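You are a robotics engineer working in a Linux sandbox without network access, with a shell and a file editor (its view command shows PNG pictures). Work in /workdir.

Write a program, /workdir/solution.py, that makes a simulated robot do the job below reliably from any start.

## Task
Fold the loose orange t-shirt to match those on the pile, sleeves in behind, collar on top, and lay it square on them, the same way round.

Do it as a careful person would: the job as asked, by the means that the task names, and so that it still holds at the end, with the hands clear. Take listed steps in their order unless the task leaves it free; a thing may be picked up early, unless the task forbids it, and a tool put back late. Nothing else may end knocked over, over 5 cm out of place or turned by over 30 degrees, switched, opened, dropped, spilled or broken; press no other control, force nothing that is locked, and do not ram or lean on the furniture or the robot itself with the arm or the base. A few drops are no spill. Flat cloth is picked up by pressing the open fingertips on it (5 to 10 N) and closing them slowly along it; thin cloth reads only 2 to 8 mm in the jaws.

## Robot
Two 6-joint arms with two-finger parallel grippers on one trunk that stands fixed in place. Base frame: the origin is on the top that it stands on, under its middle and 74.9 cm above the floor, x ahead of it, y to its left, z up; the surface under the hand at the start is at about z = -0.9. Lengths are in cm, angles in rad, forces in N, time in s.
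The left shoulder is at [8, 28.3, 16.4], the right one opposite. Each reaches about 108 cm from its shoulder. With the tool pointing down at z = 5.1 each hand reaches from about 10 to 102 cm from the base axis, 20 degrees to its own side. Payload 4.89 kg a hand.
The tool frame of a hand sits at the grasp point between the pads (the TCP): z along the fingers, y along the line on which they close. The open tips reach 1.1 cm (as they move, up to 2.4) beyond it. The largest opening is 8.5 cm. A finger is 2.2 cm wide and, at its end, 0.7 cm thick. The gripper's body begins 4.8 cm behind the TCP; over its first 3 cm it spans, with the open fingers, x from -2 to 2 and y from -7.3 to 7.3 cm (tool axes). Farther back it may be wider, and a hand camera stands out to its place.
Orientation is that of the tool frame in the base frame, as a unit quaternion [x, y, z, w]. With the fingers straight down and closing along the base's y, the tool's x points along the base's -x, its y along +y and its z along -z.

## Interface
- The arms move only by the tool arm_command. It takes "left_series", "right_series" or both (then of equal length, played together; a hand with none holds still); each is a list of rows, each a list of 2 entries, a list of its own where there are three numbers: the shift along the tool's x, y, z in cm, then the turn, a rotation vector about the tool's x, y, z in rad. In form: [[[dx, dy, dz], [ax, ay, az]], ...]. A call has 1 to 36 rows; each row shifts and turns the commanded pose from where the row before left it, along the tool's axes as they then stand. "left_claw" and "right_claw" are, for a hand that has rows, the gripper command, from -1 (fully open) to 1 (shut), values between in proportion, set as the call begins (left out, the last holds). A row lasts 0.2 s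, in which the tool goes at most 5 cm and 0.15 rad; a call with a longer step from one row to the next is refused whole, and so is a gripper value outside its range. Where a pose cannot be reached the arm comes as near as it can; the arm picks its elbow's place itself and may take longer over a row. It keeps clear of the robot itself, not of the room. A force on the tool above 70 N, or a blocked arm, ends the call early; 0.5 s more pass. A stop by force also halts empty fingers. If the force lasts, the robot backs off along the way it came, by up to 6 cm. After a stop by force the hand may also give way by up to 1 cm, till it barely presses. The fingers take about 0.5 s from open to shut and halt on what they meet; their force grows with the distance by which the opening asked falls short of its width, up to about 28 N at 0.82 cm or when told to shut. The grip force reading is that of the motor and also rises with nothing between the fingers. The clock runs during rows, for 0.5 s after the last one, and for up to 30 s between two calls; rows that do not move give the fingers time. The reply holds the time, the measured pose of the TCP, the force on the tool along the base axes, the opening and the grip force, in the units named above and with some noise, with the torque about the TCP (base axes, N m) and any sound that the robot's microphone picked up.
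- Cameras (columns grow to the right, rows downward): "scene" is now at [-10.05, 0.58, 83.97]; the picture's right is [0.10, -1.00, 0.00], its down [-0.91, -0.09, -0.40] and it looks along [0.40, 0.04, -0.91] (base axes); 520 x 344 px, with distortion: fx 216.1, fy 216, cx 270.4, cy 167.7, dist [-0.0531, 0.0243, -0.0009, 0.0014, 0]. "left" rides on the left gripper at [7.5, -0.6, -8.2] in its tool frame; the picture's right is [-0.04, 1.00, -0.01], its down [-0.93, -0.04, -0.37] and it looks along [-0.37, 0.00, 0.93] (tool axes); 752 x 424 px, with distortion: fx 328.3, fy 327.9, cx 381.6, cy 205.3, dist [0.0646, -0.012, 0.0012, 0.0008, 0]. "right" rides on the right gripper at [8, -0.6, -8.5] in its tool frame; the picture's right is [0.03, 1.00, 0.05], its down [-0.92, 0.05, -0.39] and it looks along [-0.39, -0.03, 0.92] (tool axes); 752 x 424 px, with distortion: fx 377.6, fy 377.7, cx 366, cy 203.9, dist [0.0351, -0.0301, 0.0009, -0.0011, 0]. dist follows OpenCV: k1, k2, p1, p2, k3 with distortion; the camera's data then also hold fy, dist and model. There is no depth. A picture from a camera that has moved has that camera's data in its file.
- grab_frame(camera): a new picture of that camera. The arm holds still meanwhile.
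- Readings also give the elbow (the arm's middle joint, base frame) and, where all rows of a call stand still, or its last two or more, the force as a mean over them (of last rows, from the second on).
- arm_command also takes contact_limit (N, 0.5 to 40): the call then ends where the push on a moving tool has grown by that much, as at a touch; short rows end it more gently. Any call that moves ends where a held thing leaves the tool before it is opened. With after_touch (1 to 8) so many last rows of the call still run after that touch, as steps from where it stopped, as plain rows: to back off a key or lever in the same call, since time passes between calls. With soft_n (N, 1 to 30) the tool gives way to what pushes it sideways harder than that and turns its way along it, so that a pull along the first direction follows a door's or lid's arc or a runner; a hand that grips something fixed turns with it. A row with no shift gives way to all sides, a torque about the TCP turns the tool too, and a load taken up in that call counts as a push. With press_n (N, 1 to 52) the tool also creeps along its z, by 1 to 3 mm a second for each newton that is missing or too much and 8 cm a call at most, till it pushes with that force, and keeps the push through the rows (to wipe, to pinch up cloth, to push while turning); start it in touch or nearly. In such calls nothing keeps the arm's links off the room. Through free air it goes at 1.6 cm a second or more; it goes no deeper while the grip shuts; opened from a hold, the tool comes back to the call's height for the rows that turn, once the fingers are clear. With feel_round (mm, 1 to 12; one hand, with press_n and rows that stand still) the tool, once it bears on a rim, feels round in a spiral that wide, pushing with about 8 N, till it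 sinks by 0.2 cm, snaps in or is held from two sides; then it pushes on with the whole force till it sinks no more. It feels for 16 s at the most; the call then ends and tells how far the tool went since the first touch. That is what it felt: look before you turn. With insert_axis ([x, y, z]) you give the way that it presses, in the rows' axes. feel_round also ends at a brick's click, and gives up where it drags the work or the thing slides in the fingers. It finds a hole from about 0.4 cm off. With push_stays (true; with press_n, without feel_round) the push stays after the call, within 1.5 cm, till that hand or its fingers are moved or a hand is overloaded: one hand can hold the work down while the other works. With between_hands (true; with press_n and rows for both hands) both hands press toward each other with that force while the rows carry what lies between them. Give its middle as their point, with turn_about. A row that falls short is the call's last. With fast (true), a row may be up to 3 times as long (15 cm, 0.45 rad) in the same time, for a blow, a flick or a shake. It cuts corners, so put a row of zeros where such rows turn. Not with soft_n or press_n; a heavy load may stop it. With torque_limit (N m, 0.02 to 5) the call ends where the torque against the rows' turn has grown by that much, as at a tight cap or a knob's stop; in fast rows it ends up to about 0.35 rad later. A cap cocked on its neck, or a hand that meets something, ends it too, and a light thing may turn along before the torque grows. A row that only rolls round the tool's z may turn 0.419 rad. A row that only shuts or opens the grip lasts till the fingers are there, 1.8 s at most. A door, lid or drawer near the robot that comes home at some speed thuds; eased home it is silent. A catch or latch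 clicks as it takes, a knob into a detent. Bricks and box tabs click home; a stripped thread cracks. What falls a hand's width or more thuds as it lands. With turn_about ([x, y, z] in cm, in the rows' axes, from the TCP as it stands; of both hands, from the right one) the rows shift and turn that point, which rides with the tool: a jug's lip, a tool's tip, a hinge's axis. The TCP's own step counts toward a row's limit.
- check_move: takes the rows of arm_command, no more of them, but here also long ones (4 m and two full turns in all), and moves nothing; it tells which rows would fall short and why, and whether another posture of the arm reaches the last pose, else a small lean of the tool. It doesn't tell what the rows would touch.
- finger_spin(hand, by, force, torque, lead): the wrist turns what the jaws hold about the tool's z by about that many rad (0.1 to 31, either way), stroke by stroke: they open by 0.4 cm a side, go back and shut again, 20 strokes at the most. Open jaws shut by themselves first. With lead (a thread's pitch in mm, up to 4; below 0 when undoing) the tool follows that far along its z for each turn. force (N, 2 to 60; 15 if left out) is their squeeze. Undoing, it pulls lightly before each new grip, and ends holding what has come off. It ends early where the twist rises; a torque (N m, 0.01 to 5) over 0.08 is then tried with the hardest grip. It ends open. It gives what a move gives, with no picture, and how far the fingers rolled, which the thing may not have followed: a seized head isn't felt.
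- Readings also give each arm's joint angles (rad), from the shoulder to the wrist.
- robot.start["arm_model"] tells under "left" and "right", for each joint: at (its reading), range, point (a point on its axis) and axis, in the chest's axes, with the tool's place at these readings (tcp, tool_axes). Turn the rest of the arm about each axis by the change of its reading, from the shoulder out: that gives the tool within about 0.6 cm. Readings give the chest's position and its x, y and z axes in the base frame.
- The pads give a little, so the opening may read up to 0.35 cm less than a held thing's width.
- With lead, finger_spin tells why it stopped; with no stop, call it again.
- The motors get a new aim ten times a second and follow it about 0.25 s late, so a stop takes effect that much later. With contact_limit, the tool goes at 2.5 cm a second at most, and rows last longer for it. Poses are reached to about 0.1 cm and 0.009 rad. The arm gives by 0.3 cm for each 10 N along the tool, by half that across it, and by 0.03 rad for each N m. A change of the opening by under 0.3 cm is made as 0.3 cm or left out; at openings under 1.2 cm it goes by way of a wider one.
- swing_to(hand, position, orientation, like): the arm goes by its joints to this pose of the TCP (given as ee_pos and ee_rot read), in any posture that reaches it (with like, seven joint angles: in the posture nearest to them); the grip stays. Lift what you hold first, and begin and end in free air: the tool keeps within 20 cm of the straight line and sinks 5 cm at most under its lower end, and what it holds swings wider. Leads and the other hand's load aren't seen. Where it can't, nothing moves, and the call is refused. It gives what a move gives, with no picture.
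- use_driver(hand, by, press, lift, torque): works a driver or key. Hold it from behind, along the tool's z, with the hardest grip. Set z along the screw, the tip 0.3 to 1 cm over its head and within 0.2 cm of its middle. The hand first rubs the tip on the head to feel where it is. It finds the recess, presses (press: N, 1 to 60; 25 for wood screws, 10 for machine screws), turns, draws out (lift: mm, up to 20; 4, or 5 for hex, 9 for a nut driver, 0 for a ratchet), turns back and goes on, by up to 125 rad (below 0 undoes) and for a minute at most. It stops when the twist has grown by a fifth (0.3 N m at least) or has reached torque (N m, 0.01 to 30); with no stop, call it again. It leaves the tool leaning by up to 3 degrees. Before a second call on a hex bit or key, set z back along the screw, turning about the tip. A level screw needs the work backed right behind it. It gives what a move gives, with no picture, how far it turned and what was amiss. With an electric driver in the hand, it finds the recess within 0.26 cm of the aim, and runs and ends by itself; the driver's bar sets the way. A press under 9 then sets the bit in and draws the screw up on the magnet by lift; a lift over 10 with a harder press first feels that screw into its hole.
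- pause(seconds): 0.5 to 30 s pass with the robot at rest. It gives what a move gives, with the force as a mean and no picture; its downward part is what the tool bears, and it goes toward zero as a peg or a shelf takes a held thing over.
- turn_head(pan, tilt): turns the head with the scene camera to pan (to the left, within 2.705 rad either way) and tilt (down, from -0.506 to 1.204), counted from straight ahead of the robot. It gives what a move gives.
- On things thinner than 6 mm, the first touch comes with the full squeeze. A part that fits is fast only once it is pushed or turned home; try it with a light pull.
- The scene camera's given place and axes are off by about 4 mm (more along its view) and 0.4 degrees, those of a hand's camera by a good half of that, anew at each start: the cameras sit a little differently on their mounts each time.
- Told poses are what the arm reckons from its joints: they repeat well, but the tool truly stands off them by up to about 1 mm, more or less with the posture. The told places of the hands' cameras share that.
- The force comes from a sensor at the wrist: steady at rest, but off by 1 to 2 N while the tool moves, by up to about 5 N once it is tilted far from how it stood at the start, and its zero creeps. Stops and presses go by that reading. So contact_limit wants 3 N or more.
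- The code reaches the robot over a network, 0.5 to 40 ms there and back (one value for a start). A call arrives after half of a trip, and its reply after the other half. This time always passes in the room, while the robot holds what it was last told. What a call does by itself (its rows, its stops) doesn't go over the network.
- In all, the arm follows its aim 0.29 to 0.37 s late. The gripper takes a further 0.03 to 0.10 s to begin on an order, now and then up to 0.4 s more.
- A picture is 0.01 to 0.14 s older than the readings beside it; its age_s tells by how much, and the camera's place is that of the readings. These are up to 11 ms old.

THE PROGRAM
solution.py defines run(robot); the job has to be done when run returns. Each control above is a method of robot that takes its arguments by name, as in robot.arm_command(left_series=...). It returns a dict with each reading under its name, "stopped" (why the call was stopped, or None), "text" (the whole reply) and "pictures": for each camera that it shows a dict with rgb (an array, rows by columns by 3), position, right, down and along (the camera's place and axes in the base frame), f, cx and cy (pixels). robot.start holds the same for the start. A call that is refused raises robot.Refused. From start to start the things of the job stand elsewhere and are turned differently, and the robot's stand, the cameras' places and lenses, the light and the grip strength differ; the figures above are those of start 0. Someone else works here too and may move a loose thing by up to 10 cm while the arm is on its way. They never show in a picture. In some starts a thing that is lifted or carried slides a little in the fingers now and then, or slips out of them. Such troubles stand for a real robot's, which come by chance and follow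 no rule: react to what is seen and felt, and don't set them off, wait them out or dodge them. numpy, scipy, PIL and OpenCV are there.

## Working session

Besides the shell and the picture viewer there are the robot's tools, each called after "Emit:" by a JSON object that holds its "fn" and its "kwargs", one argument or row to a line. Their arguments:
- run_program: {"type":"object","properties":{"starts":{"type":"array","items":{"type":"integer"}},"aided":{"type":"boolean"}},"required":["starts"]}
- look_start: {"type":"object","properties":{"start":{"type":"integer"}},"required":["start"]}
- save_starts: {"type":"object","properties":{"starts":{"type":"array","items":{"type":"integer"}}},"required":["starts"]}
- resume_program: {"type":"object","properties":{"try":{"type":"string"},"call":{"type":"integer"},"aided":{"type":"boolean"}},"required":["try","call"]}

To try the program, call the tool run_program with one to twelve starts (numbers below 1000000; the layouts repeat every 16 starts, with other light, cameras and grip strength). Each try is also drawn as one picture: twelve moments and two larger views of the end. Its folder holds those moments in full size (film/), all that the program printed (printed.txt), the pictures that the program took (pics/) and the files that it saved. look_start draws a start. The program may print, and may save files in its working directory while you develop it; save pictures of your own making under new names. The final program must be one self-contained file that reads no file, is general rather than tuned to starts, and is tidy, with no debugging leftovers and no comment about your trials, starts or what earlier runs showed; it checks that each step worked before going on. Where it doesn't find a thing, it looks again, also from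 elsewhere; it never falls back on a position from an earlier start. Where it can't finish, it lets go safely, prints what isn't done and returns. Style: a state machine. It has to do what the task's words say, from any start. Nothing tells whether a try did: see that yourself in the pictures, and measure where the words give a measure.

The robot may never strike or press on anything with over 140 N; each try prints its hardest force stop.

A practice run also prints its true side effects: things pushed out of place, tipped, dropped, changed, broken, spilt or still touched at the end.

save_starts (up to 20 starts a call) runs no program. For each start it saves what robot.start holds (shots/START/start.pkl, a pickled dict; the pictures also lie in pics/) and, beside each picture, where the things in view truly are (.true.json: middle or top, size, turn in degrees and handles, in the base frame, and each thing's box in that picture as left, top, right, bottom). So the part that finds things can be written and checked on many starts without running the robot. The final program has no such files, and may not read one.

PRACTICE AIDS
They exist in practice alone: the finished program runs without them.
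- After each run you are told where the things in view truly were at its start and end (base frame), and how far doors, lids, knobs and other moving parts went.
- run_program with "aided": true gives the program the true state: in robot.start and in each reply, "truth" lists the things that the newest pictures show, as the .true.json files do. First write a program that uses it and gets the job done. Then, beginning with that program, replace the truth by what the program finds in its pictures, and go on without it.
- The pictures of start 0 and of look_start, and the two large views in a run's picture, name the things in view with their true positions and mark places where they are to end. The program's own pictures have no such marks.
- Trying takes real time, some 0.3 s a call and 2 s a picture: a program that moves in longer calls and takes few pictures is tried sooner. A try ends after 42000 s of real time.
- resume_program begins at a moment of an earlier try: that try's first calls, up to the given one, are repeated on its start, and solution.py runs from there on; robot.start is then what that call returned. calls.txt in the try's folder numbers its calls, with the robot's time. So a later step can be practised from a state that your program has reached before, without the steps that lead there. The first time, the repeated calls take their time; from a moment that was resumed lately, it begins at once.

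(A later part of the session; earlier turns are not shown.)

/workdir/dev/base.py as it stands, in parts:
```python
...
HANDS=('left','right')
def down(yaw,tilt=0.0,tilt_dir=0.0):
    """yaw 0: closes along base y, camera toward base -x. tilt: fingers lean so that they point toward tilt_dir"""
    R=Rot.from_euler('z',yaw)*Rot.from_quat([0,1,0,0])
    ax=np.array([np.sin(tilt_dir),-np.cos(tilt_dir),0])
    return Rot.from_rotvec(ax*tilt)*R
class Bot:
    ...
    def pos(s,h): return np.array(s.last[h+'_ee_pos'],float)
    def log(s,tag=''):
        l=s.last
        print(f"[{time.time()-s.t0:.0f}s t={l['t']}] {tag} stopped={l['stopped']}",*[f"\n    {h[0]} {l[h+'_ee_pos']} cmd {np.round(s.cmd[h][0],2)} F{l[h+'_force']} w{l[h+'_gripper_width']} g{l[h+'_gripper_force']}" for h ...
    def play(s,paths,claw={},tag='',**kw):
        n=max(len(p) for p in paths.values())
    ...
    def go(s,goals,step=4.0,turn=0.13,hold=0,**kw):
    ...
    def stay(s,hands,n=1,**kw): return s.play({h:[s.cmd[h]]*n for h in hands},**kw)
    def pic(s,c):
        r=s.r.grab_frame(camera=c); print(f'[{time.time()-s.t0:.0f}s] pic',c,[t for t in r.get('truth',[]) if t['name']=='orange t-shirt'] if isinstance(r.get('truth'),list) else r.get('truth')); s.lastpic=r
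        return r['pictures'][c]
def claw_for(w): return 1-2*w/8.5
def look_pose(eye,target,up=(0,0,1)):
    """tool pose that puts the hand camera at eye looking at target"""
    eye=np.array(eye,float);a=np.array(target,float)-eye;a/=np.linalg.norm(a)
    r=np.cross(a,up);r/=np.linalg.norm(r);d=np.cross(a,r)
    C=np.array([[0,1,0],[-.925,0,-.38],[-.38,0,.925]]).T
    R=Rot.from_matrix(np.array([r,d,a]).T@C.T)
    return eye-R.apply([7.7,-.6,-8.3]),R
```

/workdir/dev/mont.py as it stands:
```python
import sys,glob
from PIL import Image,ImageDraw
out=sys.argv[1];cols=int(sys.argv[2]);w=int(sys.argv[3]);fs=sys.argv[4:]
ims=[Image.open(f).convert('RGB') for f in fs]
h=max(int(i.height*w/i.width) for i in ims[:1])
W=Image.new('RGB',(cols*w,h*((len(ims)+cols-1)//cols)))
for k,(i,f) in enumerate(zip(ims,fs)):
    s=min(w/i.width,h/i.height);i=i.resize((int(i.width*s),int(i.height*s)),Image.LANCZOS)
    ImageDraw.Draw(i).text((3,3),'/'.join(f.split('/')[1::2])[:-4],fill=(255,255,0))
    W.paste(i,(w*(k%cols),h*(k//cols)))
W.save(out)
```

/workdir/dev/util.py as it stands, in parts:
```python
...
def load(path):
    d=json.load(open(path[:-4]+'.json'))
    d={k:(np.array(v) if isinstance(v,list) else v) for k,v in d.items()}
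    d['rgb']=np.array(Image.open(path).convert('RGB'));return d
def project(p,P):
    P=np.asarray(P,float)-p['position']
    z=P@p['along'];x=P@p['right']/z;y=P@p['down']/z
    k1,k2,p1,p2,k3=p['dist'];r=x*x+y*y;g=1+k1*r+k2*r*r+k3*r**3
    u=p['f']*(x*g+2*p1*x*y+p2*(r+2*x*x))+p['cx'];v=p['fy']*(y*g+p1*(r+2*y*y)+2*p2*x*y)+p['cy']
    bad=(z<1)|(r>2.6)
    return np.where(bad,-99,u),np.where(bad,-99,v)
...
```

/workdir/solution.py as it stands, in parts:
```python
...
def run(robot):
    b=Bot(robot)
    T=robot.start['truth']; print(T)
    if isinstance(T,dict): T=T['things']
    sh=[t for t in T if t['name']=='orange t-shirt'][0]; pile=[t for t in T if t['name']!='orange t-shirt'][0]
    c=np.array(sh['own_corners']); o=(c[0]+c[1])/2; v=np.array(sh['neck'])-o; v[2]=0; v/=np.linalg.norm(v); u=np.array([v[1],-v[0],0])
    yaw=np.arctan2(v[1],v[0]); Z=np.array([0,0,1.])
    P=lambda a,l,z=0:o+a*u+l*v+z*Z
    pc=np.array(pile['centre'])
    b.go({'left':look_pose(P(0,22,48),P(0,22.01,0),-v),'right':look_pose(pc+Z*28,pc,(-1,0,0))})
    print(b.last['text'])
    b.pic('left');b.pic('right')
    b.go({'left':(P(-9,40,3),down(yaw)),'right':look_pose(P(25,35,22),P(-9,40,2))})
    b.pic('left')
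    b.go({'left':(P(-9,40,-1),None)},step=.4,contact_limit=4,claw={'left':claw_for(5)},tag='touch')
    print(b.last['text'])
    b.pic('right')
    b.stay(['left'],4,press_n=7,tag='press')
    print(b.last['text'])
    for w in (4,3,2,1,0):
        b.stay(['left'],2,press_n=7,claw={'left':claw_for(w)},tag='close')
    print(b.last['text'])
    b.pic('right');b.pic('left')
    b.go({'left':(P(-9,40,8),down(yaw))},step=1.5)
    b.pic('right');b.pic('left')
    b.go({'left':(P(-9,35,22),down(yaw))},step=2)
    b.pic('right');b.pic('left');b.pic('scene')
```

View /workdir/pics/m.png

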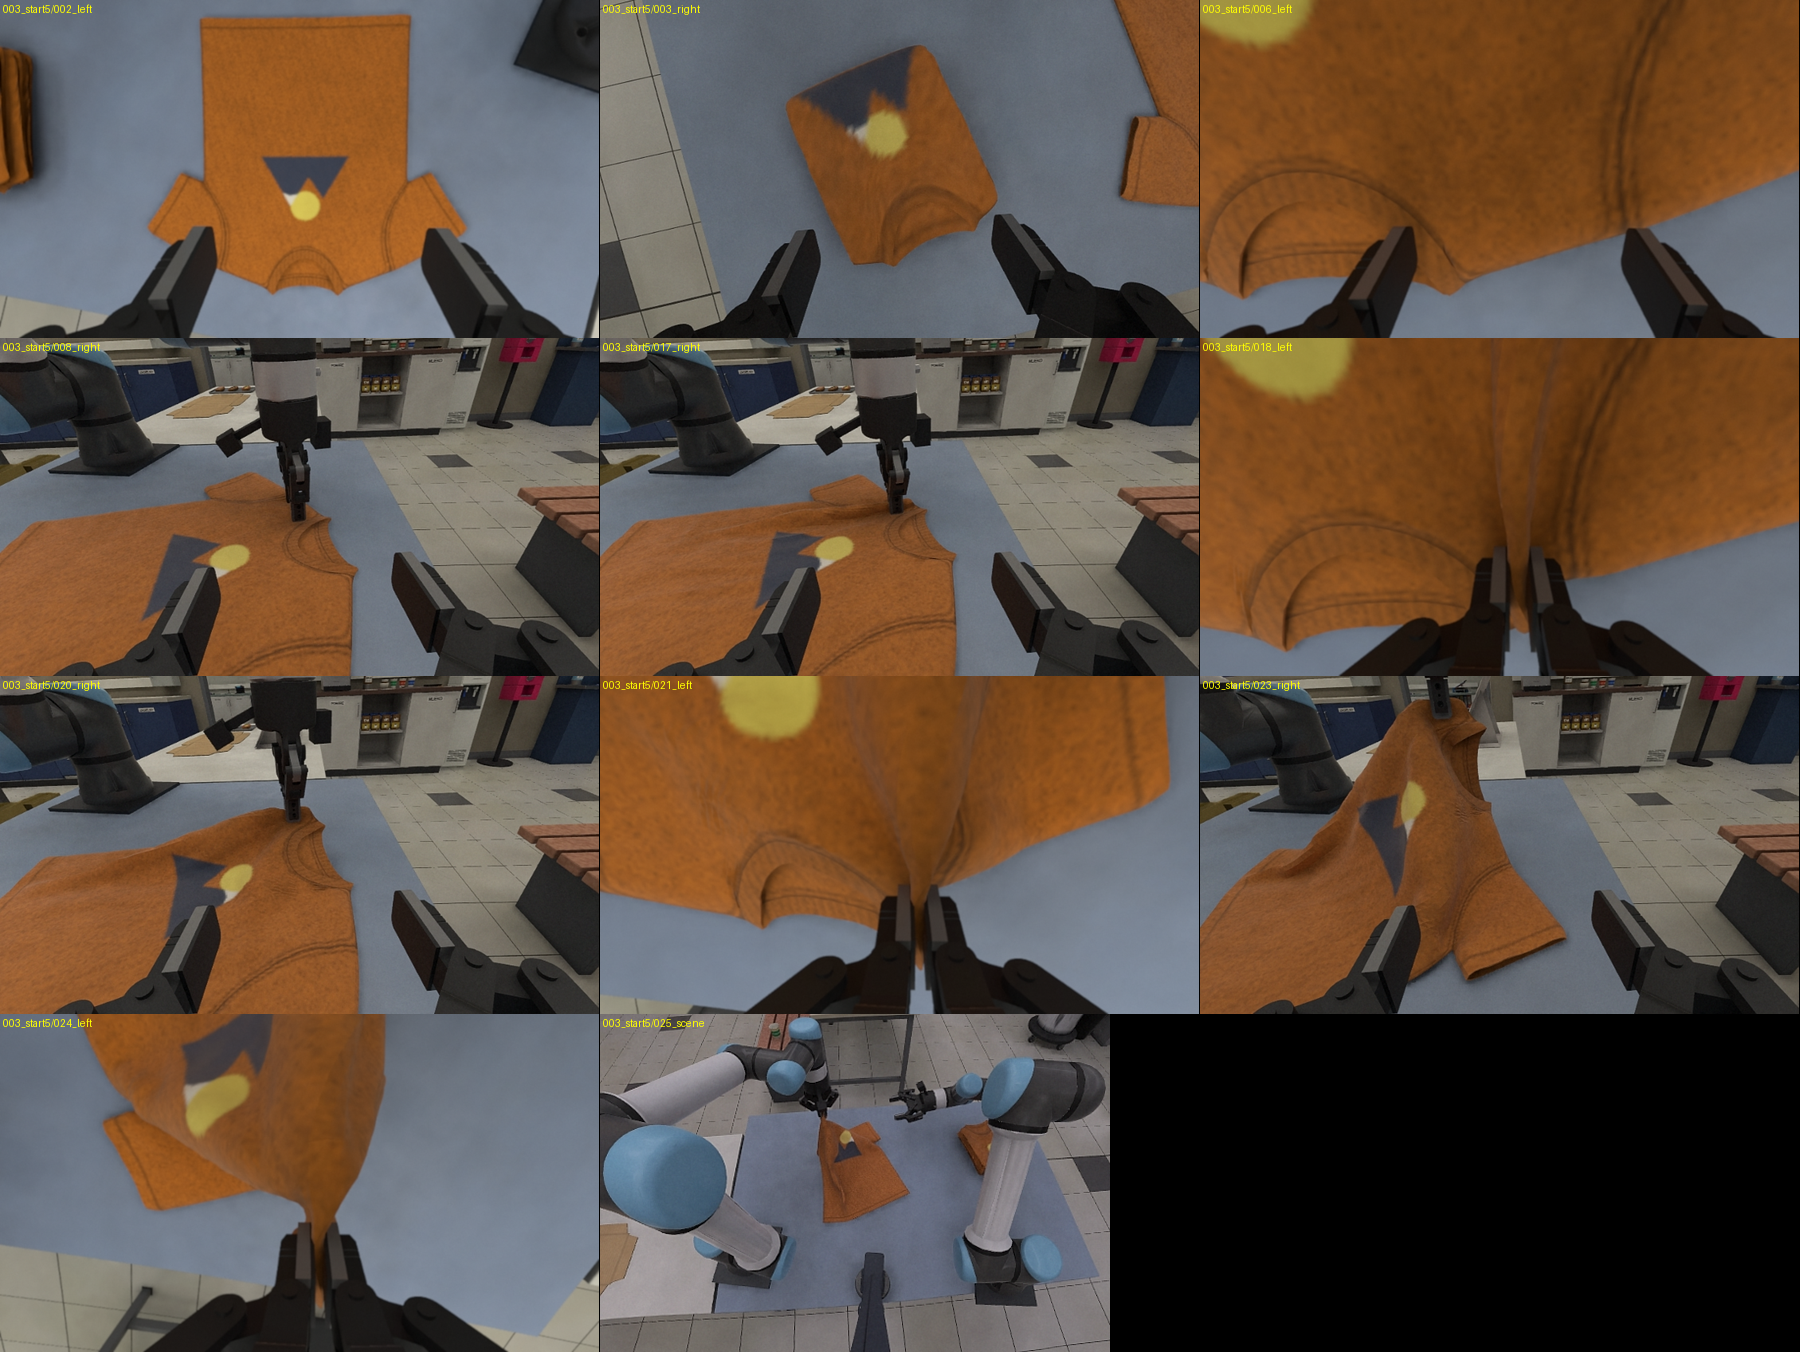

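View /workdir/runs/003_start5/film.png

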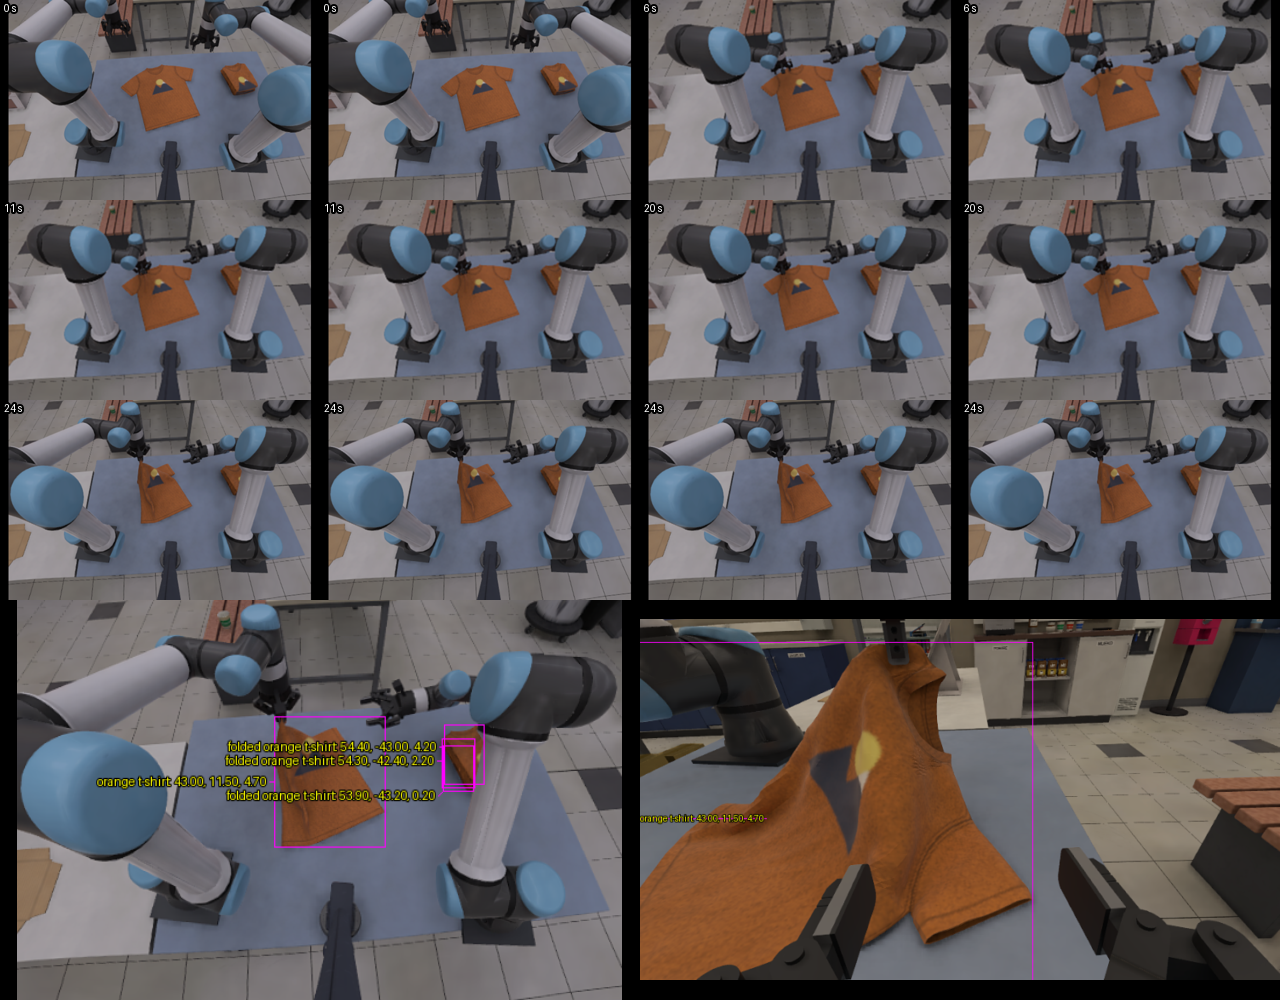

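```bash
cd /workdir; cat >> dev/util.py <<'E'
def local(p,o,yaw,z,a=(-30,30),l=(-5,50),s=14,step=5,g=True):
    v=np.array([np.cos(yaw),np.sin(yaw)]);u=np.array([v[1],-v[0]])
    L,A=np.meshgrid(np.arange(l[1],l[0],-1/s),np.arange(a[0],a[1],1/s),indexing='ij')
    P=np.stack([o[0]+A*u[0]+L*v[0],o[1]+A*u[1]+L*v[1],A*0+z],-1)
    U,V=project(p,P);im=cv2.remap(p['rgb'],U.astype('f4'),V.astype('f4'),cv2.INTER_CUBIC)
    if g:
      for x in range(int(np.ceil(l[0]/step))*step+step,int(l[1])+1,step):
        r=int((l[1]-x)*s);im[r:r+1,::5]=255;cv2.putText(im,str(x),(0,r),0,.4,(255,255,0))
      for y in range(int(np.ceil(a[0]/step))*step,int(a[1]),step):
        c=int((y-a[0])*s);im[::5,c:c+1]=255;cv2.putText(im,str(y),(c,10),0,.4,(255,255,0))
    return im
E
python3 -c "
import sys;sys.path.insert(0,'dev')
from util import *
a=local(load('runs/003_start5/pics/002_left.png'),(20.4,-.7),np.arctan2(15.7,40.5),-.6,s=16)
b=local(load('runs/003_start5/pics/003_right.png'),(54.4,-43),np.radians(19.5),4.9,a=(-13,13),l=(-13.75,13.75),s=32)
Image.fromarray(np.hstack([a,b])).save('pics/m.png')
"
```

```text
(no output)
```

View /workdir/pics/m.png

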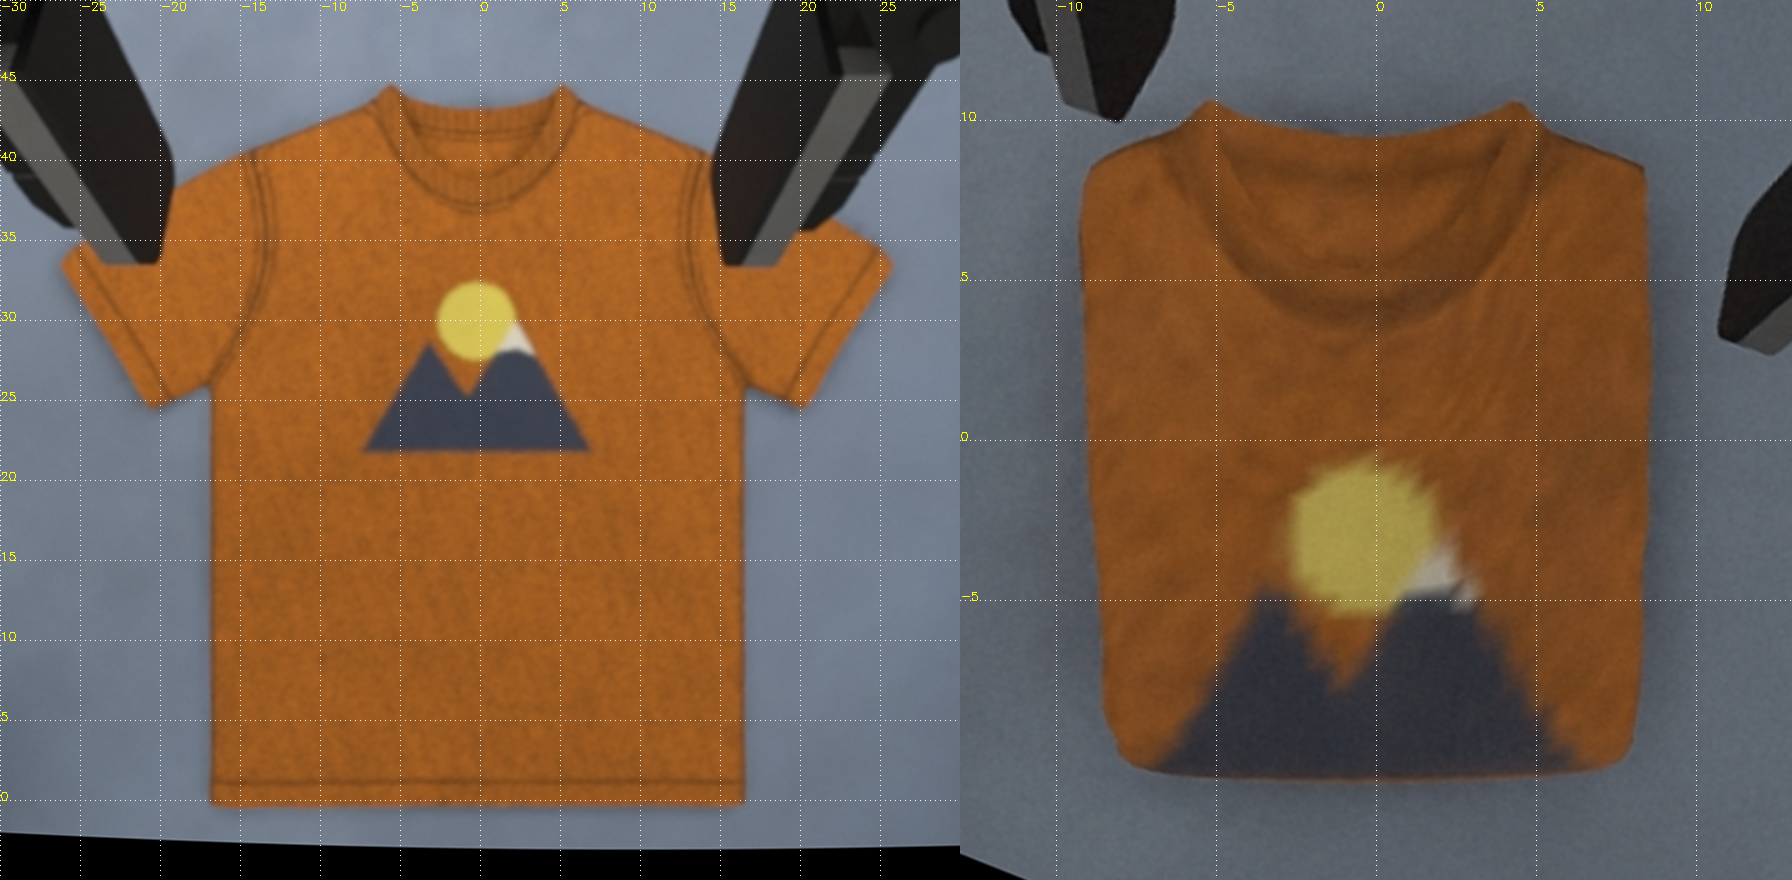

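Emit:
{"fn": "save_starts", "kwargs": {
  "starts": [21,37,53,69,85,101,117]
}}

```text
shots/21: start.pkl, pics/000_scene.true.json, pics/000_right.true.json, pics/000_left.true.json
shots/37: start.pkl, pics/000_scene.true.json, pics/000_right.true.json, pics/000_left.true.json
shots/53: start.pkl, pics/000_scene.true.json, pics/000_right.true.json, pics/000_left.true.json
shots/69: start.pkl, pics/000_scene.true.json, pics/000_right.true.json, pics/000_left.true.json
shots/85: start.pkl, pics/000_scene.true.json, pics/000_right.true.json, pics/000_left.true.json
shots/101: start.pkl, pics/000_scene.true.json, pics/000_right.true.json, pics/000_left.true.json
shots/117: start.pkl, pics/000_scene.true.json, pics/000_right.true.json, pics/000_left.true.json
```

```bash
cd /workdir; cat > dev/mk.py <<'E'
import sys,glob,pickle
K={}
for f in glob.glob('shots/*/start.pkl'):
    d=pickle.load(open(f,'rb'));K[d['pictures']['scene']['f'],d['pictures']['scene']['cx']]=int(f.split('/')[1])
s=open('dev/base.py').read()+f'\nKEY={K}\n'+'''
def which(robot):
    p=robot.start.get('pictures',{}).get('scene') or robot.grab_frame(camera='scene')['pictures']['scene']
    return KEY.get((p['f'],p['cx']))
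'''
for f in sys.argv[1:]: s+=open(f).read()
open('solution.py','w').write(s)
E
python3 - <<'E'
import json
for s in [5,21,37,53,69,85,101,117]:
    t=json.load(open(f'/workdir/shots/{s}/pics/000_scene.true.json'))['things'];print(s,t[0]['own_corners'],t[1]['centre'] if len(t)>1 else '')
s=open('/workdir/dev/base.py').read()
s=s.replace("""print(f'[{time.time()-s.t0:.0f}s] pic',c,[t for t in r.get('truth',[]) if t['name']=='orange t-shirt'] if isinstance(r.get('truth'),list) else r.get('truth'))""","""print(f'[{time.time()-s.t0:.0f}s] pic',c,[(t['own_corners'],t['neck'],t['top_z']) for t in r.get('truth',[]) if t['name']=='orange t-shirt'] if c=='scene' else '')""")
s=s.replace("""stopped={l['stopped']}",*[f"\\n    {h[0]} {l[h+'_ee_pos']} cmd {np.round(s.cmd[h][0],2)} F""","""{(l['stopped'] or '')[:60]}",*[f"| {h[0]} {l[h+'_ee_pos']} e{np.linalg.norm(s.cmd[h][0]-s.pos(h)):.1f} F""").replace(",list(l.get('pictures',{}))","")
s+='''
Z=np.array([0,0,1.])
def dirv(a): return np.array([np.cos(a),np.sin(a),0])
class Frame:
    def __init__(s,o,yaw): s.o=np.array(o,float);s.yaw=yaw;s.v=dirv(yaw);s.u=dirv(yaw-np.pi/2)
    def __call__(s,a,l,z=0): return s.o+a*s.u+l*s.v+z*Z
def true_frame(T):
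    sh=[t for t in T if t['name']=='orange t-shirt'][0]
    c=np.array(sh['own_corners']); o=(c[0]+c[1])/2; v=np.array(sh['neck'])-o
    return Frame(o,np.arctan2(v[1],v[0]))
'''
open('/workdir/dev/base.py','w').write(s)
E
cat > dev/e2.py <<'E'
def run(robot):
    b=Bot(robot); k=which(robot); print('start',k)
    P=true_frame(robot.start['truth']); z0=P.o[2]
    W,flip,tilt={5:(5,1,.8),21:(5,-1,.8),37:(3.5,1,.8),53:(7,1,0.)}[k]
    R=down(P.yaw)
    b.go({'left':(P(-9.3,40,10),R),'right':(P(-9.3,2.2,10),R)},claw={h:claw_for(W) for h in HANDS},step=5)
    b.go({'left':(P(-9.3,40,2.4),R),'right':(P(-9.3,2.2,2.4),R)},step=2.5)
    b.stay(HANDS,2,press_n=7,tag='press')
    b.stay(HANDS,3,press_n=7,claw={h:1 for h in HANDS},tag='close')
    b.pic('left');b.pic('right')
    b.go({'left':(P(-9.3,40.3,12),R),'right':(P(-9.3,1.9,12),R)},step=2)
    b.pic('left');b.pic('right');b.pic('scene')
    b.go({'left':(P(0,40.3,38),R),'right':(P(0,1.9,38),R)},step=3)
    x0=24 if flip>0 else 60
    c0=P(0,21.1,38);c1=np.array([x0,0,z0+38]);n=12
    def bar(c,yaw,t=0): 
        R=down(yaw,t,np.pi if flip>0 else 0)
        return {'left':(c+19.2*dirv(yaw),R),'right':(c-19.2*dirv(yaw),R)}
    def run_bar(L,**kw): b.play({h:[x[h] for x in L] for h in HANDS},**kw)
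    run_bar([bar(c0+(c1-c0)*i/n,P.yaw+(np.pi/2-P.yaw)*i/n) for i in range(1,n+1)])
    b.pic('left');b.pic('right');b.pic('scene')
    c2=np.array([x0+flip*37,0,z0+3.3]);n=20
    L=[bar(c1+(c2-c1)*i/n,np.pi/2,tilt*i/n) for i in range(1,n+1)]
    run_bar(L[:12]);b.pic('scene');run_bar(L[12:]);b.pic('scene');b.pic('right')
    b.stay(HANDS,1,claw={h:claw_for(2.5) for h in HANDS})
    b.go(bar(c2+[flip*4,0,2],np.pi/2,tilt),step=1.5)
    b.go(bar(c2+[flip*4,0,20],np.pi/2,0),step=5)
    b.go({'left':look_pose([42,0,50],[42.01,0,0],(-1,0,0)),'right':([40,-40,30],down(0))},claw={h:-1 for h in HANDS},step=5)
    b.pic('left');b.pic('scene')
E
python3 dev/mk.py dev/e2.py; python3 -c "
exec(open('solution.py').read())
print(down(0,.8,0).apply([0,0,1]),down(1,.8,np.pi/2).apply([0,0,1]))"
```

```text
5 [[14.4, 14.8, -0.6], [26.4, -16.2, -0.5], [61.7, -11.7, -0.4], [43.5, 35.3, -0.5]] [54.4, -43.0, 4.2]
21 [[14.4, 14.8, -0.6], [26.4, -16.2, -0.5], [61.7, -11.7, -0.4], [43.5, 35.3, -0.5]] [54.4, -43.0, 4.2]
37 [[14.4, 14.8, -0.6], [26.4, -16.2, -0.5], [61.7, -11.7, -0.4], [43.5, 35.3, -0.5]] [54.4, -43.0, 4.2]
53 [[14.4, 14.8, -0.6], [26.4, -16.2, -0.5], [61.7, -11.7, -0.4], [43.5, 35.3, -0.5]] [54.4, -43.0, 4.2]
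69 [[14.4, 14.8, -0.6], [26.4, -16.2, -0.5], [61.7, -11.7, -0.4], [43.5, 35.3, -0.5]] [54.4, -43.0, 4.2]
85 [[14.4, 14.8, -0.6], [26.4, -16.2, -0.5], [61.7, -11.7, -0.4], [43.5, 35.3, -0.5]] [54.4, -43.0, 4.2]
101 [[14.4, 14.8, -0.6], [26.4, -16.2, -0.5], [61.7, -11.7, -0.4], [43.5, 35.3, -0.5]] [54.4, -43.0, 4.2]
117 [[14.4, 14.8, -0.6], [26.4, -16.2, -0.5], [61.7, -11.7, -0.4], [43.5, 35.3, -0.5]] [54.4, -43.0, 4.2]
[ 0.71735609  0.         -0.69670671] [ 0.          0.71735609 -0.69670671]
```

Emit:
{"fn": "run_program", "kwargs": {
  "starts": [5,21,37,53],
  "aided": true
}}

```text
start 5: the program ran to its end; ended at 32 s after 26 calls; force stops 0; side effects: none; picture: runs/005_start5/film.png
truly, at the start (base frame, cm): orange t-shirt middle [42.0, 7.7, -0.5], its own corners (two of the hem, then the upper outer ends) [[14.4, 14.8, -0.6], [26.4, -16.2, -0.5], [61.7, -11.7, -0.4], [43.5, 35.3, -0.5]], the middle of its top edge [60.9, 15.0, -0.6], 100% lying open; folded orange t-shirt middle [54.4, -43.0, 4.2]; folded orange t-shirt middle [54.3, -42.4, 2.2]; folded orange t-shirt middle [53.9, -43.2, 0.2]
truly, at the end (base frame, cm): orange t-shirt middle [49.3, 2.3, -0.3], its own corners (two of the hem, then the upper outer ends) [[54.7, -20.4, 0.4], [36.7, -20.8, -0.6], [27.6, 13.1, -0.4], [45.7, 13.4, 0.4]], the middle of its top edge [52.3, 22.4, -0.6], 78% lying open; folded orange t-shirt middle [54.4, -43.0, 4.2]; folded orange t-shirt middle [54.3, -42.4, 2.2]; folded orange t-shirt middle [53.9, -43.2, 0.2]
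.45, 9.45] e0.1 F[0.0, 0.0, 0.1] w5.03 g0.1 | r [19.11, 8.74, 9.4] e0.1 F[-0.7, -0.2, 0.3] w5.03 g0.1
[5s t=4.1]   | l [54.36, 22.45, 1.88] e0.0 F[0.0, 0.0, 0.1] w5.03 g0.2 | r [19.14, 8.77, 1.8] e0.1 F[-0.1, -0.3, 1.2] w5.03 g0.0
[13s t=5.2] press  | l [54.34, 22.46, 1.51] e0.0 F[0.2, 0.0, 5.3] w5.08 g0.9 | r [19.13, 8.77, 1.6] e0.0 F[0.3, 0.0, 3.0] w5.03 g0.3
[92s t=11.3] close  | l [54.35, 22.46, 1.86] e0.0 F[0.4, 0.2, 6.9] w0.56 g4.5 | r [19.16, 8.82, 1.89] e0.0 F[-0.9, 0.7, 8.1] w0.53 g3.8
[93s] pic left 
[94s] pic right 
[110s t=13.0]   | l [54.53, 22.44, 11.2] e0.3 F[-0.7, -0.3, -0.7] w0.53 g2.5 | r [18.78, 8.69, 11.25] e0.2 F[1.1, 0.3, 0.3] w0.48 g3.9
[111s] pic left 
[112s] pic right 
[112s] pic scene [([[16.5, 8.6, 4.2], [24.0, -10.0, -0.5], [59.2, -5.5, -0.4], [46.6, 26.7, -0.7]], [58.9, 20.1, 2.7], 10.9)]
[132s t=15.7]   | l [57.9, 13.67, 37.12] e0.4 F[-0.7, -0.4, -0.3] w0.53 g3.2 | r [22.14, 0.05, 37.28] e0.2 F[0.6, 0.2, 0.0] w0.48 g3.4
[156s t=18.8]   | l [23.85, 19.06, 37.16] e0.4 F[0.4, -1.1, -0.3] w0.53 g2.5 | r [23.93, -19.13, 37.32] e0.2 F[-0.8, 0.6, 0.9] w0.48 g3.1
[157s] pic left 
[158s] pic right 
[159s] pic scene [([[23.1, -21.4, 30.2], [24.4, -21.1, 11.1], [23.1, 13.2, 2.5], [21.8, 13.3, 21.4]], [23.0, 22.2, 27.6], 37.0)]
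[194s t=21.9]   | l [46.1, 19.08, 16.29] e0.4 F[0.3, -0.4, -0.9] w0.53 g3.0 | r [46.22, -19.22, 16.51] e0.1 F[-0.4, 1.1, -0.1] w0.48 g3.5
[194s] pic scene [([[43.7, -21.3, 10.0], [35.4, -21.0, -0.6], [26.7, 12.4, -0.6], [41.8, 13.3, 1.2]], [45.0, 22.2, 6.9], 16.2)]
[223s t=24.1]   | l [60.97, 19.17, 2.41] e0.3 F[0.6, 0.5, -0.4] w0.53 g2.2 | r [60.93, -19.27, 2.58] e0.2 F[-0.3, 0.9, -1.3] w0.48 g3.3
[223s] pic scene [([[54.5, -21.2, 0.1], [36.4, -21.1, -0.6], [27.7, 13.1, -0.4], [45.9, 13.1, 0.6]], [52.3, 22.2, -0.6], 2.3)]
[225s] pic right 
[231s t=25.2]   | l [60.97, 19.17, 2.4] e0.4 F[0.5, 1.4, -0.1] w2.52 g0.0 | r [60.93, -19.28, 2.57] e0.2 F[-0.2, -0.2, -1.0] w2.48 g0.1
[236s t=26.5]   | l [64.98, 19.19, 4.47] e0.3 F[1.1, 1.4, -0.3] w2.52 g0.0 | r [64.94, -19.3, 4.63] e0.2 F[-0.2, 0.1, -1.2] w2.48 g0.0
[238s t=28.6]   | l [64.93, 19.14, 22.47] e0.3 F[0.0, -0.1, -0.4] w2.52 g0.0 | r [64.91, -19.24, 22.63] e0.2 F[0.0, 0.0, 0.5] w2.48 g0.0
[240s t=31.9]   | l [45.85, 0.45, 38.97] e0.5 F[0.7, 1.0, -0.5] w8.48 g0.2 | r [39.9, -39.99, 29.96] e0.1 F[-0.6, 0.2, 0.3] w8.52 g0.1
[241s] pic left 
[241s] pic scene [([[54.7, -20.4, 0.4], [36.7, -20.8, -0.6], [27.6, 13.1, -0.4], [45.7, 13.4, 0.4]], [52.3, 22.4, -0.6], 1.1)]

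start 21: the program ran to its end; ended at 32 s after 26 calls; force stops 0; side effects: none; picture: runs/005_start21/film.png
truly, at the start (base frame, cm): orange t-shirt middle [42.0, 7.7, -0.5], its own corners (two of the hem, then the upper outer ends) [[14.4, 14.8, -0.6], [26.4, -16.2, -0.5], [61.7, -11.7, -0.4], [43.5, 35.3, -0.5]], the middle of its top edge [60.9, 15.0, -0.6], 100% lying open; folded orange t-shirt middle [54.4, -43.0, 4.2]; folded orange t-shirt middle [54.3, -42.4, 2.2]; folded orange t-shirt middle [53.9, -43.2, 0.2]
truly, at the end (base frame, cm): orange t-shirt middle [37.7, 2.0, 0.0], its own corners (two of the hem, then the upper outer ends) [[31.8, -20.5, -0.6], [50.0, -21.1, 0.0], [58.9, 13.0, -0.1], [37.0, 11.9, -0.7]], the middle of its top edge [33.8, 21.9, -0.6], 71% lying open; folded orange t-shirt middle [54.4, -43.0, 4.2]; folded orange t-shirt middle [54.3, -42.4, 2.2]; folded orange t-shirt middle [53.9, -43.2, 0.2]
2, -0.3, 0.8] w5.04 g0.0 | r [19.01, 8.71, 9.44] e0.1 F[0.5, 0.0, -0.1] w5.04 g0.1
[5s t=4.3]   | l [54.35, 22.39, 1.87] e0.0 F[0.1, 0.7, 0.3] w5.04 g0.0 | r [19.05, 8.73, 1.85] e0.1 F[0.2, -0.3, 0.2] w5.04 g0.1
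[12s t=5.3] press  | l [54.41, 22.41, 1.47] e0.0 F[-0.3, -0.2, 2.9] w5.04 g0.1 | r [19.03, 8.75, 1.55] e0.0 F[-0.4, -0.2, 4.2] w5.04 g0.5
[78s t=11.4] close  | l [54.41, 22.34, 1.77] e0.0 F[1.0, -2.2, 6.7] w0.4 g12.2 | r [19.09, 8.81, 1.86] e0.0 F[1.4, -0.4, 7.3] w0.4 g13.9
[80s] pic left 
[81s] pic right 
[98s t=13.1]   | l [54.58, 22.51, 11.15] e0.3 F[-0.8, -0.8, -0.6] w0.4 g12.1 | r [18.75, 8.62, 11.26] e0.2 F[1.2, -0.1, -0.9] w0.4 g13.6
[99s] pic left 
[100s] pic right 
[101s] pic scene [([[16.5, 8.7, 4.3], [23.9, -9.8, -0.3], [59.2, -5.4, -0.4], [46.5, 26.9, -0.7]], [58.9, 20.3, 2.8], 11.1)]
[127s t=15.8]   | l [57.91, 13.75, 37.07] e0.4 F[-1.0, -0.2, -0.1] w0.4 g11.8 | r [22.09, 0.08, 37.33] e0.2 F[0.9, 0.5, -0.5] w0.4 g13.7
[155s t=18.9]   | l [59.94, 19.05, 37.09] e0.4 F[0.1, -1.0, -0.8] w0.4 g11.5 | r [59.91, -19.18, 37.36] e0.1 F[0.2, 1.0, -0.9] w0.4 g13.8
[157s] pic left 
[158s] pic right 
[159s] pic scene [([[59.1, -21.3, 30.3], [62.9, -21.0, 11.4], [62.3, 13.2, 2.7], [58.5, 13.4, 21.4]], [59.6, 22.2, 27.6], 37.1)]
[196s t=22.0]   | l [37.77, 19.16, 16.34] e0.3 F[-1.3, -2.4, 0.5] w0.4 g12.0 | r [37.72, -19.21, 16.58] e0.1 F[0.4, 1.5, -0.5] w0.4 g13.8
[197s] pic scene [([[38.7, -21.3, 9.7], [50.0, -21.1, 0.0], [59.0, 12.8, -0.1], [37.7, 13.4, 0.8]], [39.5, 22.3, 7.1], 16.5)]
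[215s t=23.5]   | l [30.9, 19.16, 9.89] e10.6 F[-1.1, -2.2, 0.2] w0.4 g11.6 | r [30.69, -19.25, 10.01] e10.6 F[0.1, 2.0, -1.2] w0.4 g13.3
[216s] pic scene [([[32.5, -21.3, 3.3], [50.1, -21.1, 0.0], [59.0, 12.9, -0.1], [36.9, 12.1, -0.7]], [34.6, 22.3, 1.3], 9.9)]
[219s] pic right 
[230s t=24.6]   | l [30.92, 19.16, 9.89] e10.7 F[-1.5, -1.0, 0.6] w2.52 g0.1 | r [30.67, -19.26, 10.0] e10.6 F[0.0, 0.8, -0.9] w2.52 g0.1
[233s t=25.8]   | l [27.3, 19.11, 12.51] e11.4 F[-1.9, -1.0, 1.0] w2.52 g0.0 | r [27.06, -19.24, 12.65] e11.3 F[0.5, 1.0, -1.9] w2.52 g0.0
[234s t=27.9]   | l [30.35, 19.09, 30.34] e13.7 F[0.4, -0.1, 0.0] w2.52 g0.0 | r [30.01, -19.15, 30.45] e13.4 F[-0.2, 0.1, 0.0] w2.52 g0.0
[237s t=31.8]   | l [57.15, 2.22, 40.86] e11.4 F[2.0, 0.9, -0.6] w8.52 g0.0 | r [50.23, -38.27, 33.85] e11.1 F[0.2, -0.2, 0.3] w8.52 g0.0
[238s] pic left 
[238s] pic scene [([[31.8, -20.5, -0.6], [50.0, -21.1, 0.0], [58.9, 13.0, -0.1], [37.0, 11.9, -0.7]], [33.8, 21.9, -0.6], 2.4)]

start 37: the program ran to its end; ended at 32 s after 26 calls; force stops 0; side effects: none; picture: runs/005_start37/film.png
truly, at the start (base frame, cm): orange t-shirt middle [42.0, 7.7, -0.5], its own corners (two of the hem, then the upper outer ends) [[14.4, 14.8, -0.6], [26.4, -16.2, -0.5], [61.7, -11.7, -0.4], [43.5, 35.3, -0.5]], the middle of its top edge [60.9, 15.0, -0.6], 100% lying open; folded orange t-shirt middle [54.4, -43.0, 4.2]; folded orange t-shirt middle [54.3, -42.4, 2.2]; folded orange t-shirt middle [54.0, -43.2, 0.2]
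truly, at the end (base frame, cm): orange t-shirt middle [48.4, 2.4, -0.4], its own corners (two of the hem, then the upper outer ends) [[53.5, -20.5, 0.6], [35.4, -20.5, -0.6], [27.3, 13.7, -0.6], [45.0, 13.7, 0.1]], the middle of its top edge [51.9, 22.3, -0.6], 77% lying open; folded orange t-shirt middle [54.4, -43.0, 4.2]; folded orange t-shirt middle [54.3, -42.4, 2.2]; folded orange t-shirt middle [54.0, -43.2, 0.2]
6, 0.1, 0.5] w3.52 g0.0 | r [19.06, 8.73, 9.47] e0.1 F[-0.1, -0.3, 0.2] w3.48 g0.0
[5s t=4.1]   | l [54.37, 22.42, 1.79] e0.1 F[-0.3, -0.1, 0.6] w3.52 g0.1 | r [19.12, 8.77, 1.91] e0.1 F[-0.5, 0.0, 0.7] w3.48 g0.1
[14s t=5.1] press  | l [54.39, 22.44, 1.68] e0.0 F[-2.0, 0.5, 7.9] w3.56 g0.6 | r [19.11, 8.78, 1.76] e0.0 F[-2.1, -1.4, 9.3] w3.52 g1.0
[110s t=11.2] close  | l [54.4, 22.42, 1.8] e0.0 F[-0.5, 1.1, 7.4] w0.32 g42.3 | r [19.12, 8.77, 1.9] e0.0 F[0.4, -0.5, 6.9] w0.48 g6.7
[112s] pic left 
[113s] pic right 
[134s t=13.1]   | l [54.58, 22.59, 11.18] e0.3 F[-0.9, -0.6, -0.4] w0.32 g42.9 | r [18.85, 8.66, 11.23] e0.2 F[0.0, 0.3, -0.5] w0.48 g6.2
[134s] pic left 
[135s] pic right 
[136s] pic scene [([[16.9, 8.4, 3.2], [24.8, -11.2, -0.6], [60.0, -6.5, -0.5], [46.7, 27.7, -0.7]], [59.4, 19.1, 2.7], 10.2)]
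[161s t=15.7]   | l [57.95, 13.85, 37.17] e0.3 F[-0.9, -0.4, -0.2] w0.32 g43.3 | r [22.31, -0.02, 37.19] e0.3 F[0.2, 1.1, 0.0] w0.48 g6.7
[194s t=18.8]   | l [23.95, 19.19, 37.21] e0.2 F[0.2, -1.1, -0.2] w0.32 g42.9 | r [24.08, -19.21, 37.2] e0.3 F[-1.1, 1.8, -0.4] w0.44 g5.1
[196s] pic left 
[197s] pic right 
[197s] pic scene [([[23.1, -21.1, 29.1], [24.3, -20.6, 9.8], [23.2, 13.8, 1.9], [22.1, 13.7, 20.6]], [23.4, 22.4, 27.1], 36.2)]
[232s t=21.9]   | l [46.13, 19.25, 16.43] e0.2 F[0.2, -1.4, 0.4] w0.28 g42.7 | r [46.2, -19.26, 16.26] e0.4 F[-0.7, 0.5, -0.3] w0.44 g4.7
[233s] pic scene [([[43.9, -21.1, 8.7], [34.3, -20.4, -0.6], [26.9, 13.7, -0.7], [43.2, 13.6, 0.5]], [44.8, 22.3, 6.4], 15.5)]
[251s t=24.1]   | l [60.94, 19.29, 2.51] e0.3 F[0.7, -1.9, 0.5] w0.28 g42.8 | r [60.96, -19.26, 2.36] e0.4 F[-1.3, 0.6, -1.3] w0.44 g4.2
[252s] pic scene [([[53.5, -20.9, 0.6], [35.2, -20.5, -0.6], [27.3, 13.7, -0.6], [45.1, 13.7, 0.2]], [51.8, 22.4, -0.6], 1.8)]
[253s] pic right 
[259s t=25.2]   | l [60.93, 19.29, 2.5] e0.3 F[0.9, -1.2, 0.6] w2.48 g0.0 | r [60.96, -19.26, 2.35] e0.4 F[-0.8, -0.4, -1.0] w2.52 g0.1
[263s t=26.5]   | l [64.91, 19.27, 4.5] e0.3 F[0.3, -1.0, 0.5] w2.48 g0.1 | r [64.93, -19.31, 4.41] e0.4 F[-0.7, -0.3, -2.0] w2.52 g0.0
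[265s t=28.5]   | l [64.92, 19.23, 22.51] e0.3 F[-0.3, -0.2, -0.2] w2.48 g0.0 | r [65.0, -19.23, 22.31] e0.4 F[-0.7, 0.5, -0.2] w2.52 g0.1
[267s t=31.8]   | l [45.94, 0.57, 39.12] e0.3 F[0.0, -1.0, -0.1] w8.53 g0.2 | r [39.98, -39.99, 29.69] e0.3 F[-0.3, 1.0, 0.0] w8.53 g0.0
[268s] pic left 
[268s] pic scene [([[53.5, -20.5, 0.6], [35.4, -20.5, -0.6], [27.3, 13.7, -0.6], [45.0, 13.7, 0.1]], [51.9, 22.3, -0.6], 1.0)]

start 53: the program ran to its end; ended at 27 s after 26 calls; force stops 0; side effects: none; picture: runs/005_start53/film.png
truly, at the start (base frame, cm): orange t-shirt middle [42.0, 7.7, -0.5], its own corners (two of the hem, then the upper outer ends) [[14.4, 14.8, -0.6], [26.4, -16.2, -0.5], [61.7, -11.7, -0.4], [43.5, 35.3, -0.5]], the middle of its top edge [60.9, 15.0, -0.6], 100% lying open; folded orange t-shirt middle [54.4, -43.0, 4.2]; folded orange t-shirt middle [54.3, -42.4, 2.2]; folded orange t-shirt middle [53.9, -43.2, 0.2]
truly, at the end (base frame, cm): orange t-shirt middle [51.5, 2.2, -0.3], its own corners (two of the hem, then the upper outer ends) [[56.5, -20.8, 0.3], [38.7, -20.8, -0.6], [30.2, 13.7, -0.3], [48.1, 14.0, 0.0]], the middle of its top edge [55.0, 22.0, -0.6], 76% lying open; folded orange t-shirt middle [54.4, -43.0, 4.2]; folded orange t-shirt middle [54.3, -42.4, 2.2]; folded orange t-shirt middle [53.9, -43.2, 0.2]
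] e0.0 F[-0.2, 0.3, 0.4] w7.05 g0.1 | r [19.03, 8.79, 9.42] e0.1 F[0.5, -0.1, 0.1] w7.05 g0.0
[4s t=4.0]   | l [54.33, 22.46, 1.86] e0.0 F[0.0, -0.1, 0.7] w7.05 g0.0 | r [19.12, 8.76, 1.84] e0.0 F[-0.4, -0.2, 0.3] w7.05 g0.1
[8s t=5.0] press  | l [54.3, 22.43, 1.4] e0.0 F[-0.2, -0.1, 0.3] w7.05 g0.0 | r [19.13, 8.77, 1.44] e0.0 F[0.5, -0.4, 0.5] w7.05 g0.0
[43s t=7.8] close  | l [54.39, 22.38, 1.88] e0.0 F[-0.2, -1.4, 6.6] w0.47 g42.7 | r [19.14, 8.84, 1.91] e0.0 F[1.4, -1.0, 6.8] w0.45 g42.6
[45s] pic left 
[46s] pic right 
[68s t=9.4]   | l [54.56, 22.57, 11.1] e0.4 F[-1.4, -0.6, -0.5] w0.47 g43.1 | r [18.83, 8.55, 11.15] e0.3 F[1.8, 0.2, -0.3] w0.45 g42.7
[69s] pic left 
[70s] pic right 
[71s] pic scene [([[16.5, 9.4, 6.8], [24.5, -9.9, -0.5], [59.6, -4.8, -0.5], [47.2, 26.8, -0.7]], [58.8, 20.7, 3.1], 10.8)]
[99s t=12.1]   | l [58.04, 13.81, 37.1] e0.4 F[-1.1, -0.2, -1.0] w0.47 g43.1 | r [22.36, -0.16, 37.04] e0.5 F[1.1, 0.5, -0.6] w0.45 g42.4
[130s t=15.1]   | l [24.06, 19.19, 37.25] e0.2 F[0.5, -1.4, -0.3] w0.47 g43.3 | r [24.23, -19.31, 36.93] e0.6 F[-0.5, 2.0, 0.0] w0.4 g42.9
[132s] pic left 
[133s] pic right 
[133s] pic scene [([[22.8, -21.0, 30.7], [24.6, -20.5, 11.0], [23.3, 13.9, 3.2], [21.5, 13.4, 22.5]], [23.3, 22.4, 28.4], 36.9)]
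[167s t=18.2]   | l [46.22, 19.23, 16.26] e0.4 F[-0.4, -1.1, 0.0] w0.47 g42.6 | r [46.35, -19.22, 16.1] e0.6 F[-0.2, 0.9, 0.4] w0.4 g42.4
[168s] pic scene [([[44.9, -21.0, 9.9], [37.1, -20.5, -0.6], [28.3, 13.5, -0.2], [43.3, 13.7, 1.5]], [45.3, 22.4, 7.5], 16.0)]
[201s t=20.4]   | l [60.94, 19.2, 2.44] e0.3 F[-0.6, -1.2, 1.2] w0.47 g42.9 | r [61.12, -19.11, 2.25] e0.5 F[-1.0, 0.7, 3.2] w0.4 g42.6
[201s] pic scene [([[56.6, -20.7, 0.2], [38.7, -20.8, -0.6], [30.2, 13.7, -0.2], [48.1, 14.0, 0.2]], [54.8, 22.2, -0.6], 2.2)]
[203s] pic right 
[216s t=21.4]   | l [60.94, 19.21, 2.43] e0.3 F[-0.3, -0.3, 0.5] w2.48 g0.1 | r [61.07, -19.1, 2.17] e0.6 F[-0.2, 0.0, 0.5] w2.52 g0.1
[228s t=22.6]   | l [64.97, 19.23, 4.41] e0.3 F[0.1, 0.1, -0.5] w2.48 g0.1 | r [65.09, -19.14, 4.12] e0.6 F[-0.2, 0.5, -0.6] w2.52 g0.0
[230s t=24.1]   | l [64.99, 19.23, 22.41] e0.3 F[0.1, 0.1, -0.5] w2.48 g0.2 | r [65.09, -19.16, 22.16] e0.6 F[0.3, -0.2, -0.6] w2.52 g0.1
[232s t=27.4]   | l [46.03, 0.56, 39.06] e0.3 F[-0.3, 0.2, 0.2] w8.53 g0.1 | r [40.2, -40.01, 29.45] e0.6 F[1.2, -0.1, -0.3] w8.53 g0.1
[233s] pic left 
[233s] pic scene [([[56.5, -20.8, 0.3], [38.7, -20.8, -0.6], [30.2, 13.7, -0.3], [48.1, 14.0, 0.0]], [55.0, 22.0, -0.6], 1.6)]
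```

```bash
cd /workdir; ls runs
```

```text
002_start1
003_start5
005_start21
005_start37
005_start5
005_start53
```

```bash
cd /workdir; ls runs/005_start5/pics/*.png | xargs -n1 basename | tr '\n' ' '; F=""; for s in 5 21 37 53; do F="$F $(ls runs/005_start$s/pics/*right.png | tail -2 | head -1) $(ls runs/005_start$s/pics/*right.png | tail -1) $(ls runs/005_start$s/pics/*left.png | tail -1)"; done; python3 dev/mont.py pics/m.png 3 560 $F
```

```text
000_left.png 000_right.png 000_scene.png 007_left.png 008_right.png 010_left.png 011_right.png 012_scene.png 016_left.png 017_right.png 018_scene.png 020_scene.png 022_scene.png 023_right.png 029_left.png 030_scene.png 
```

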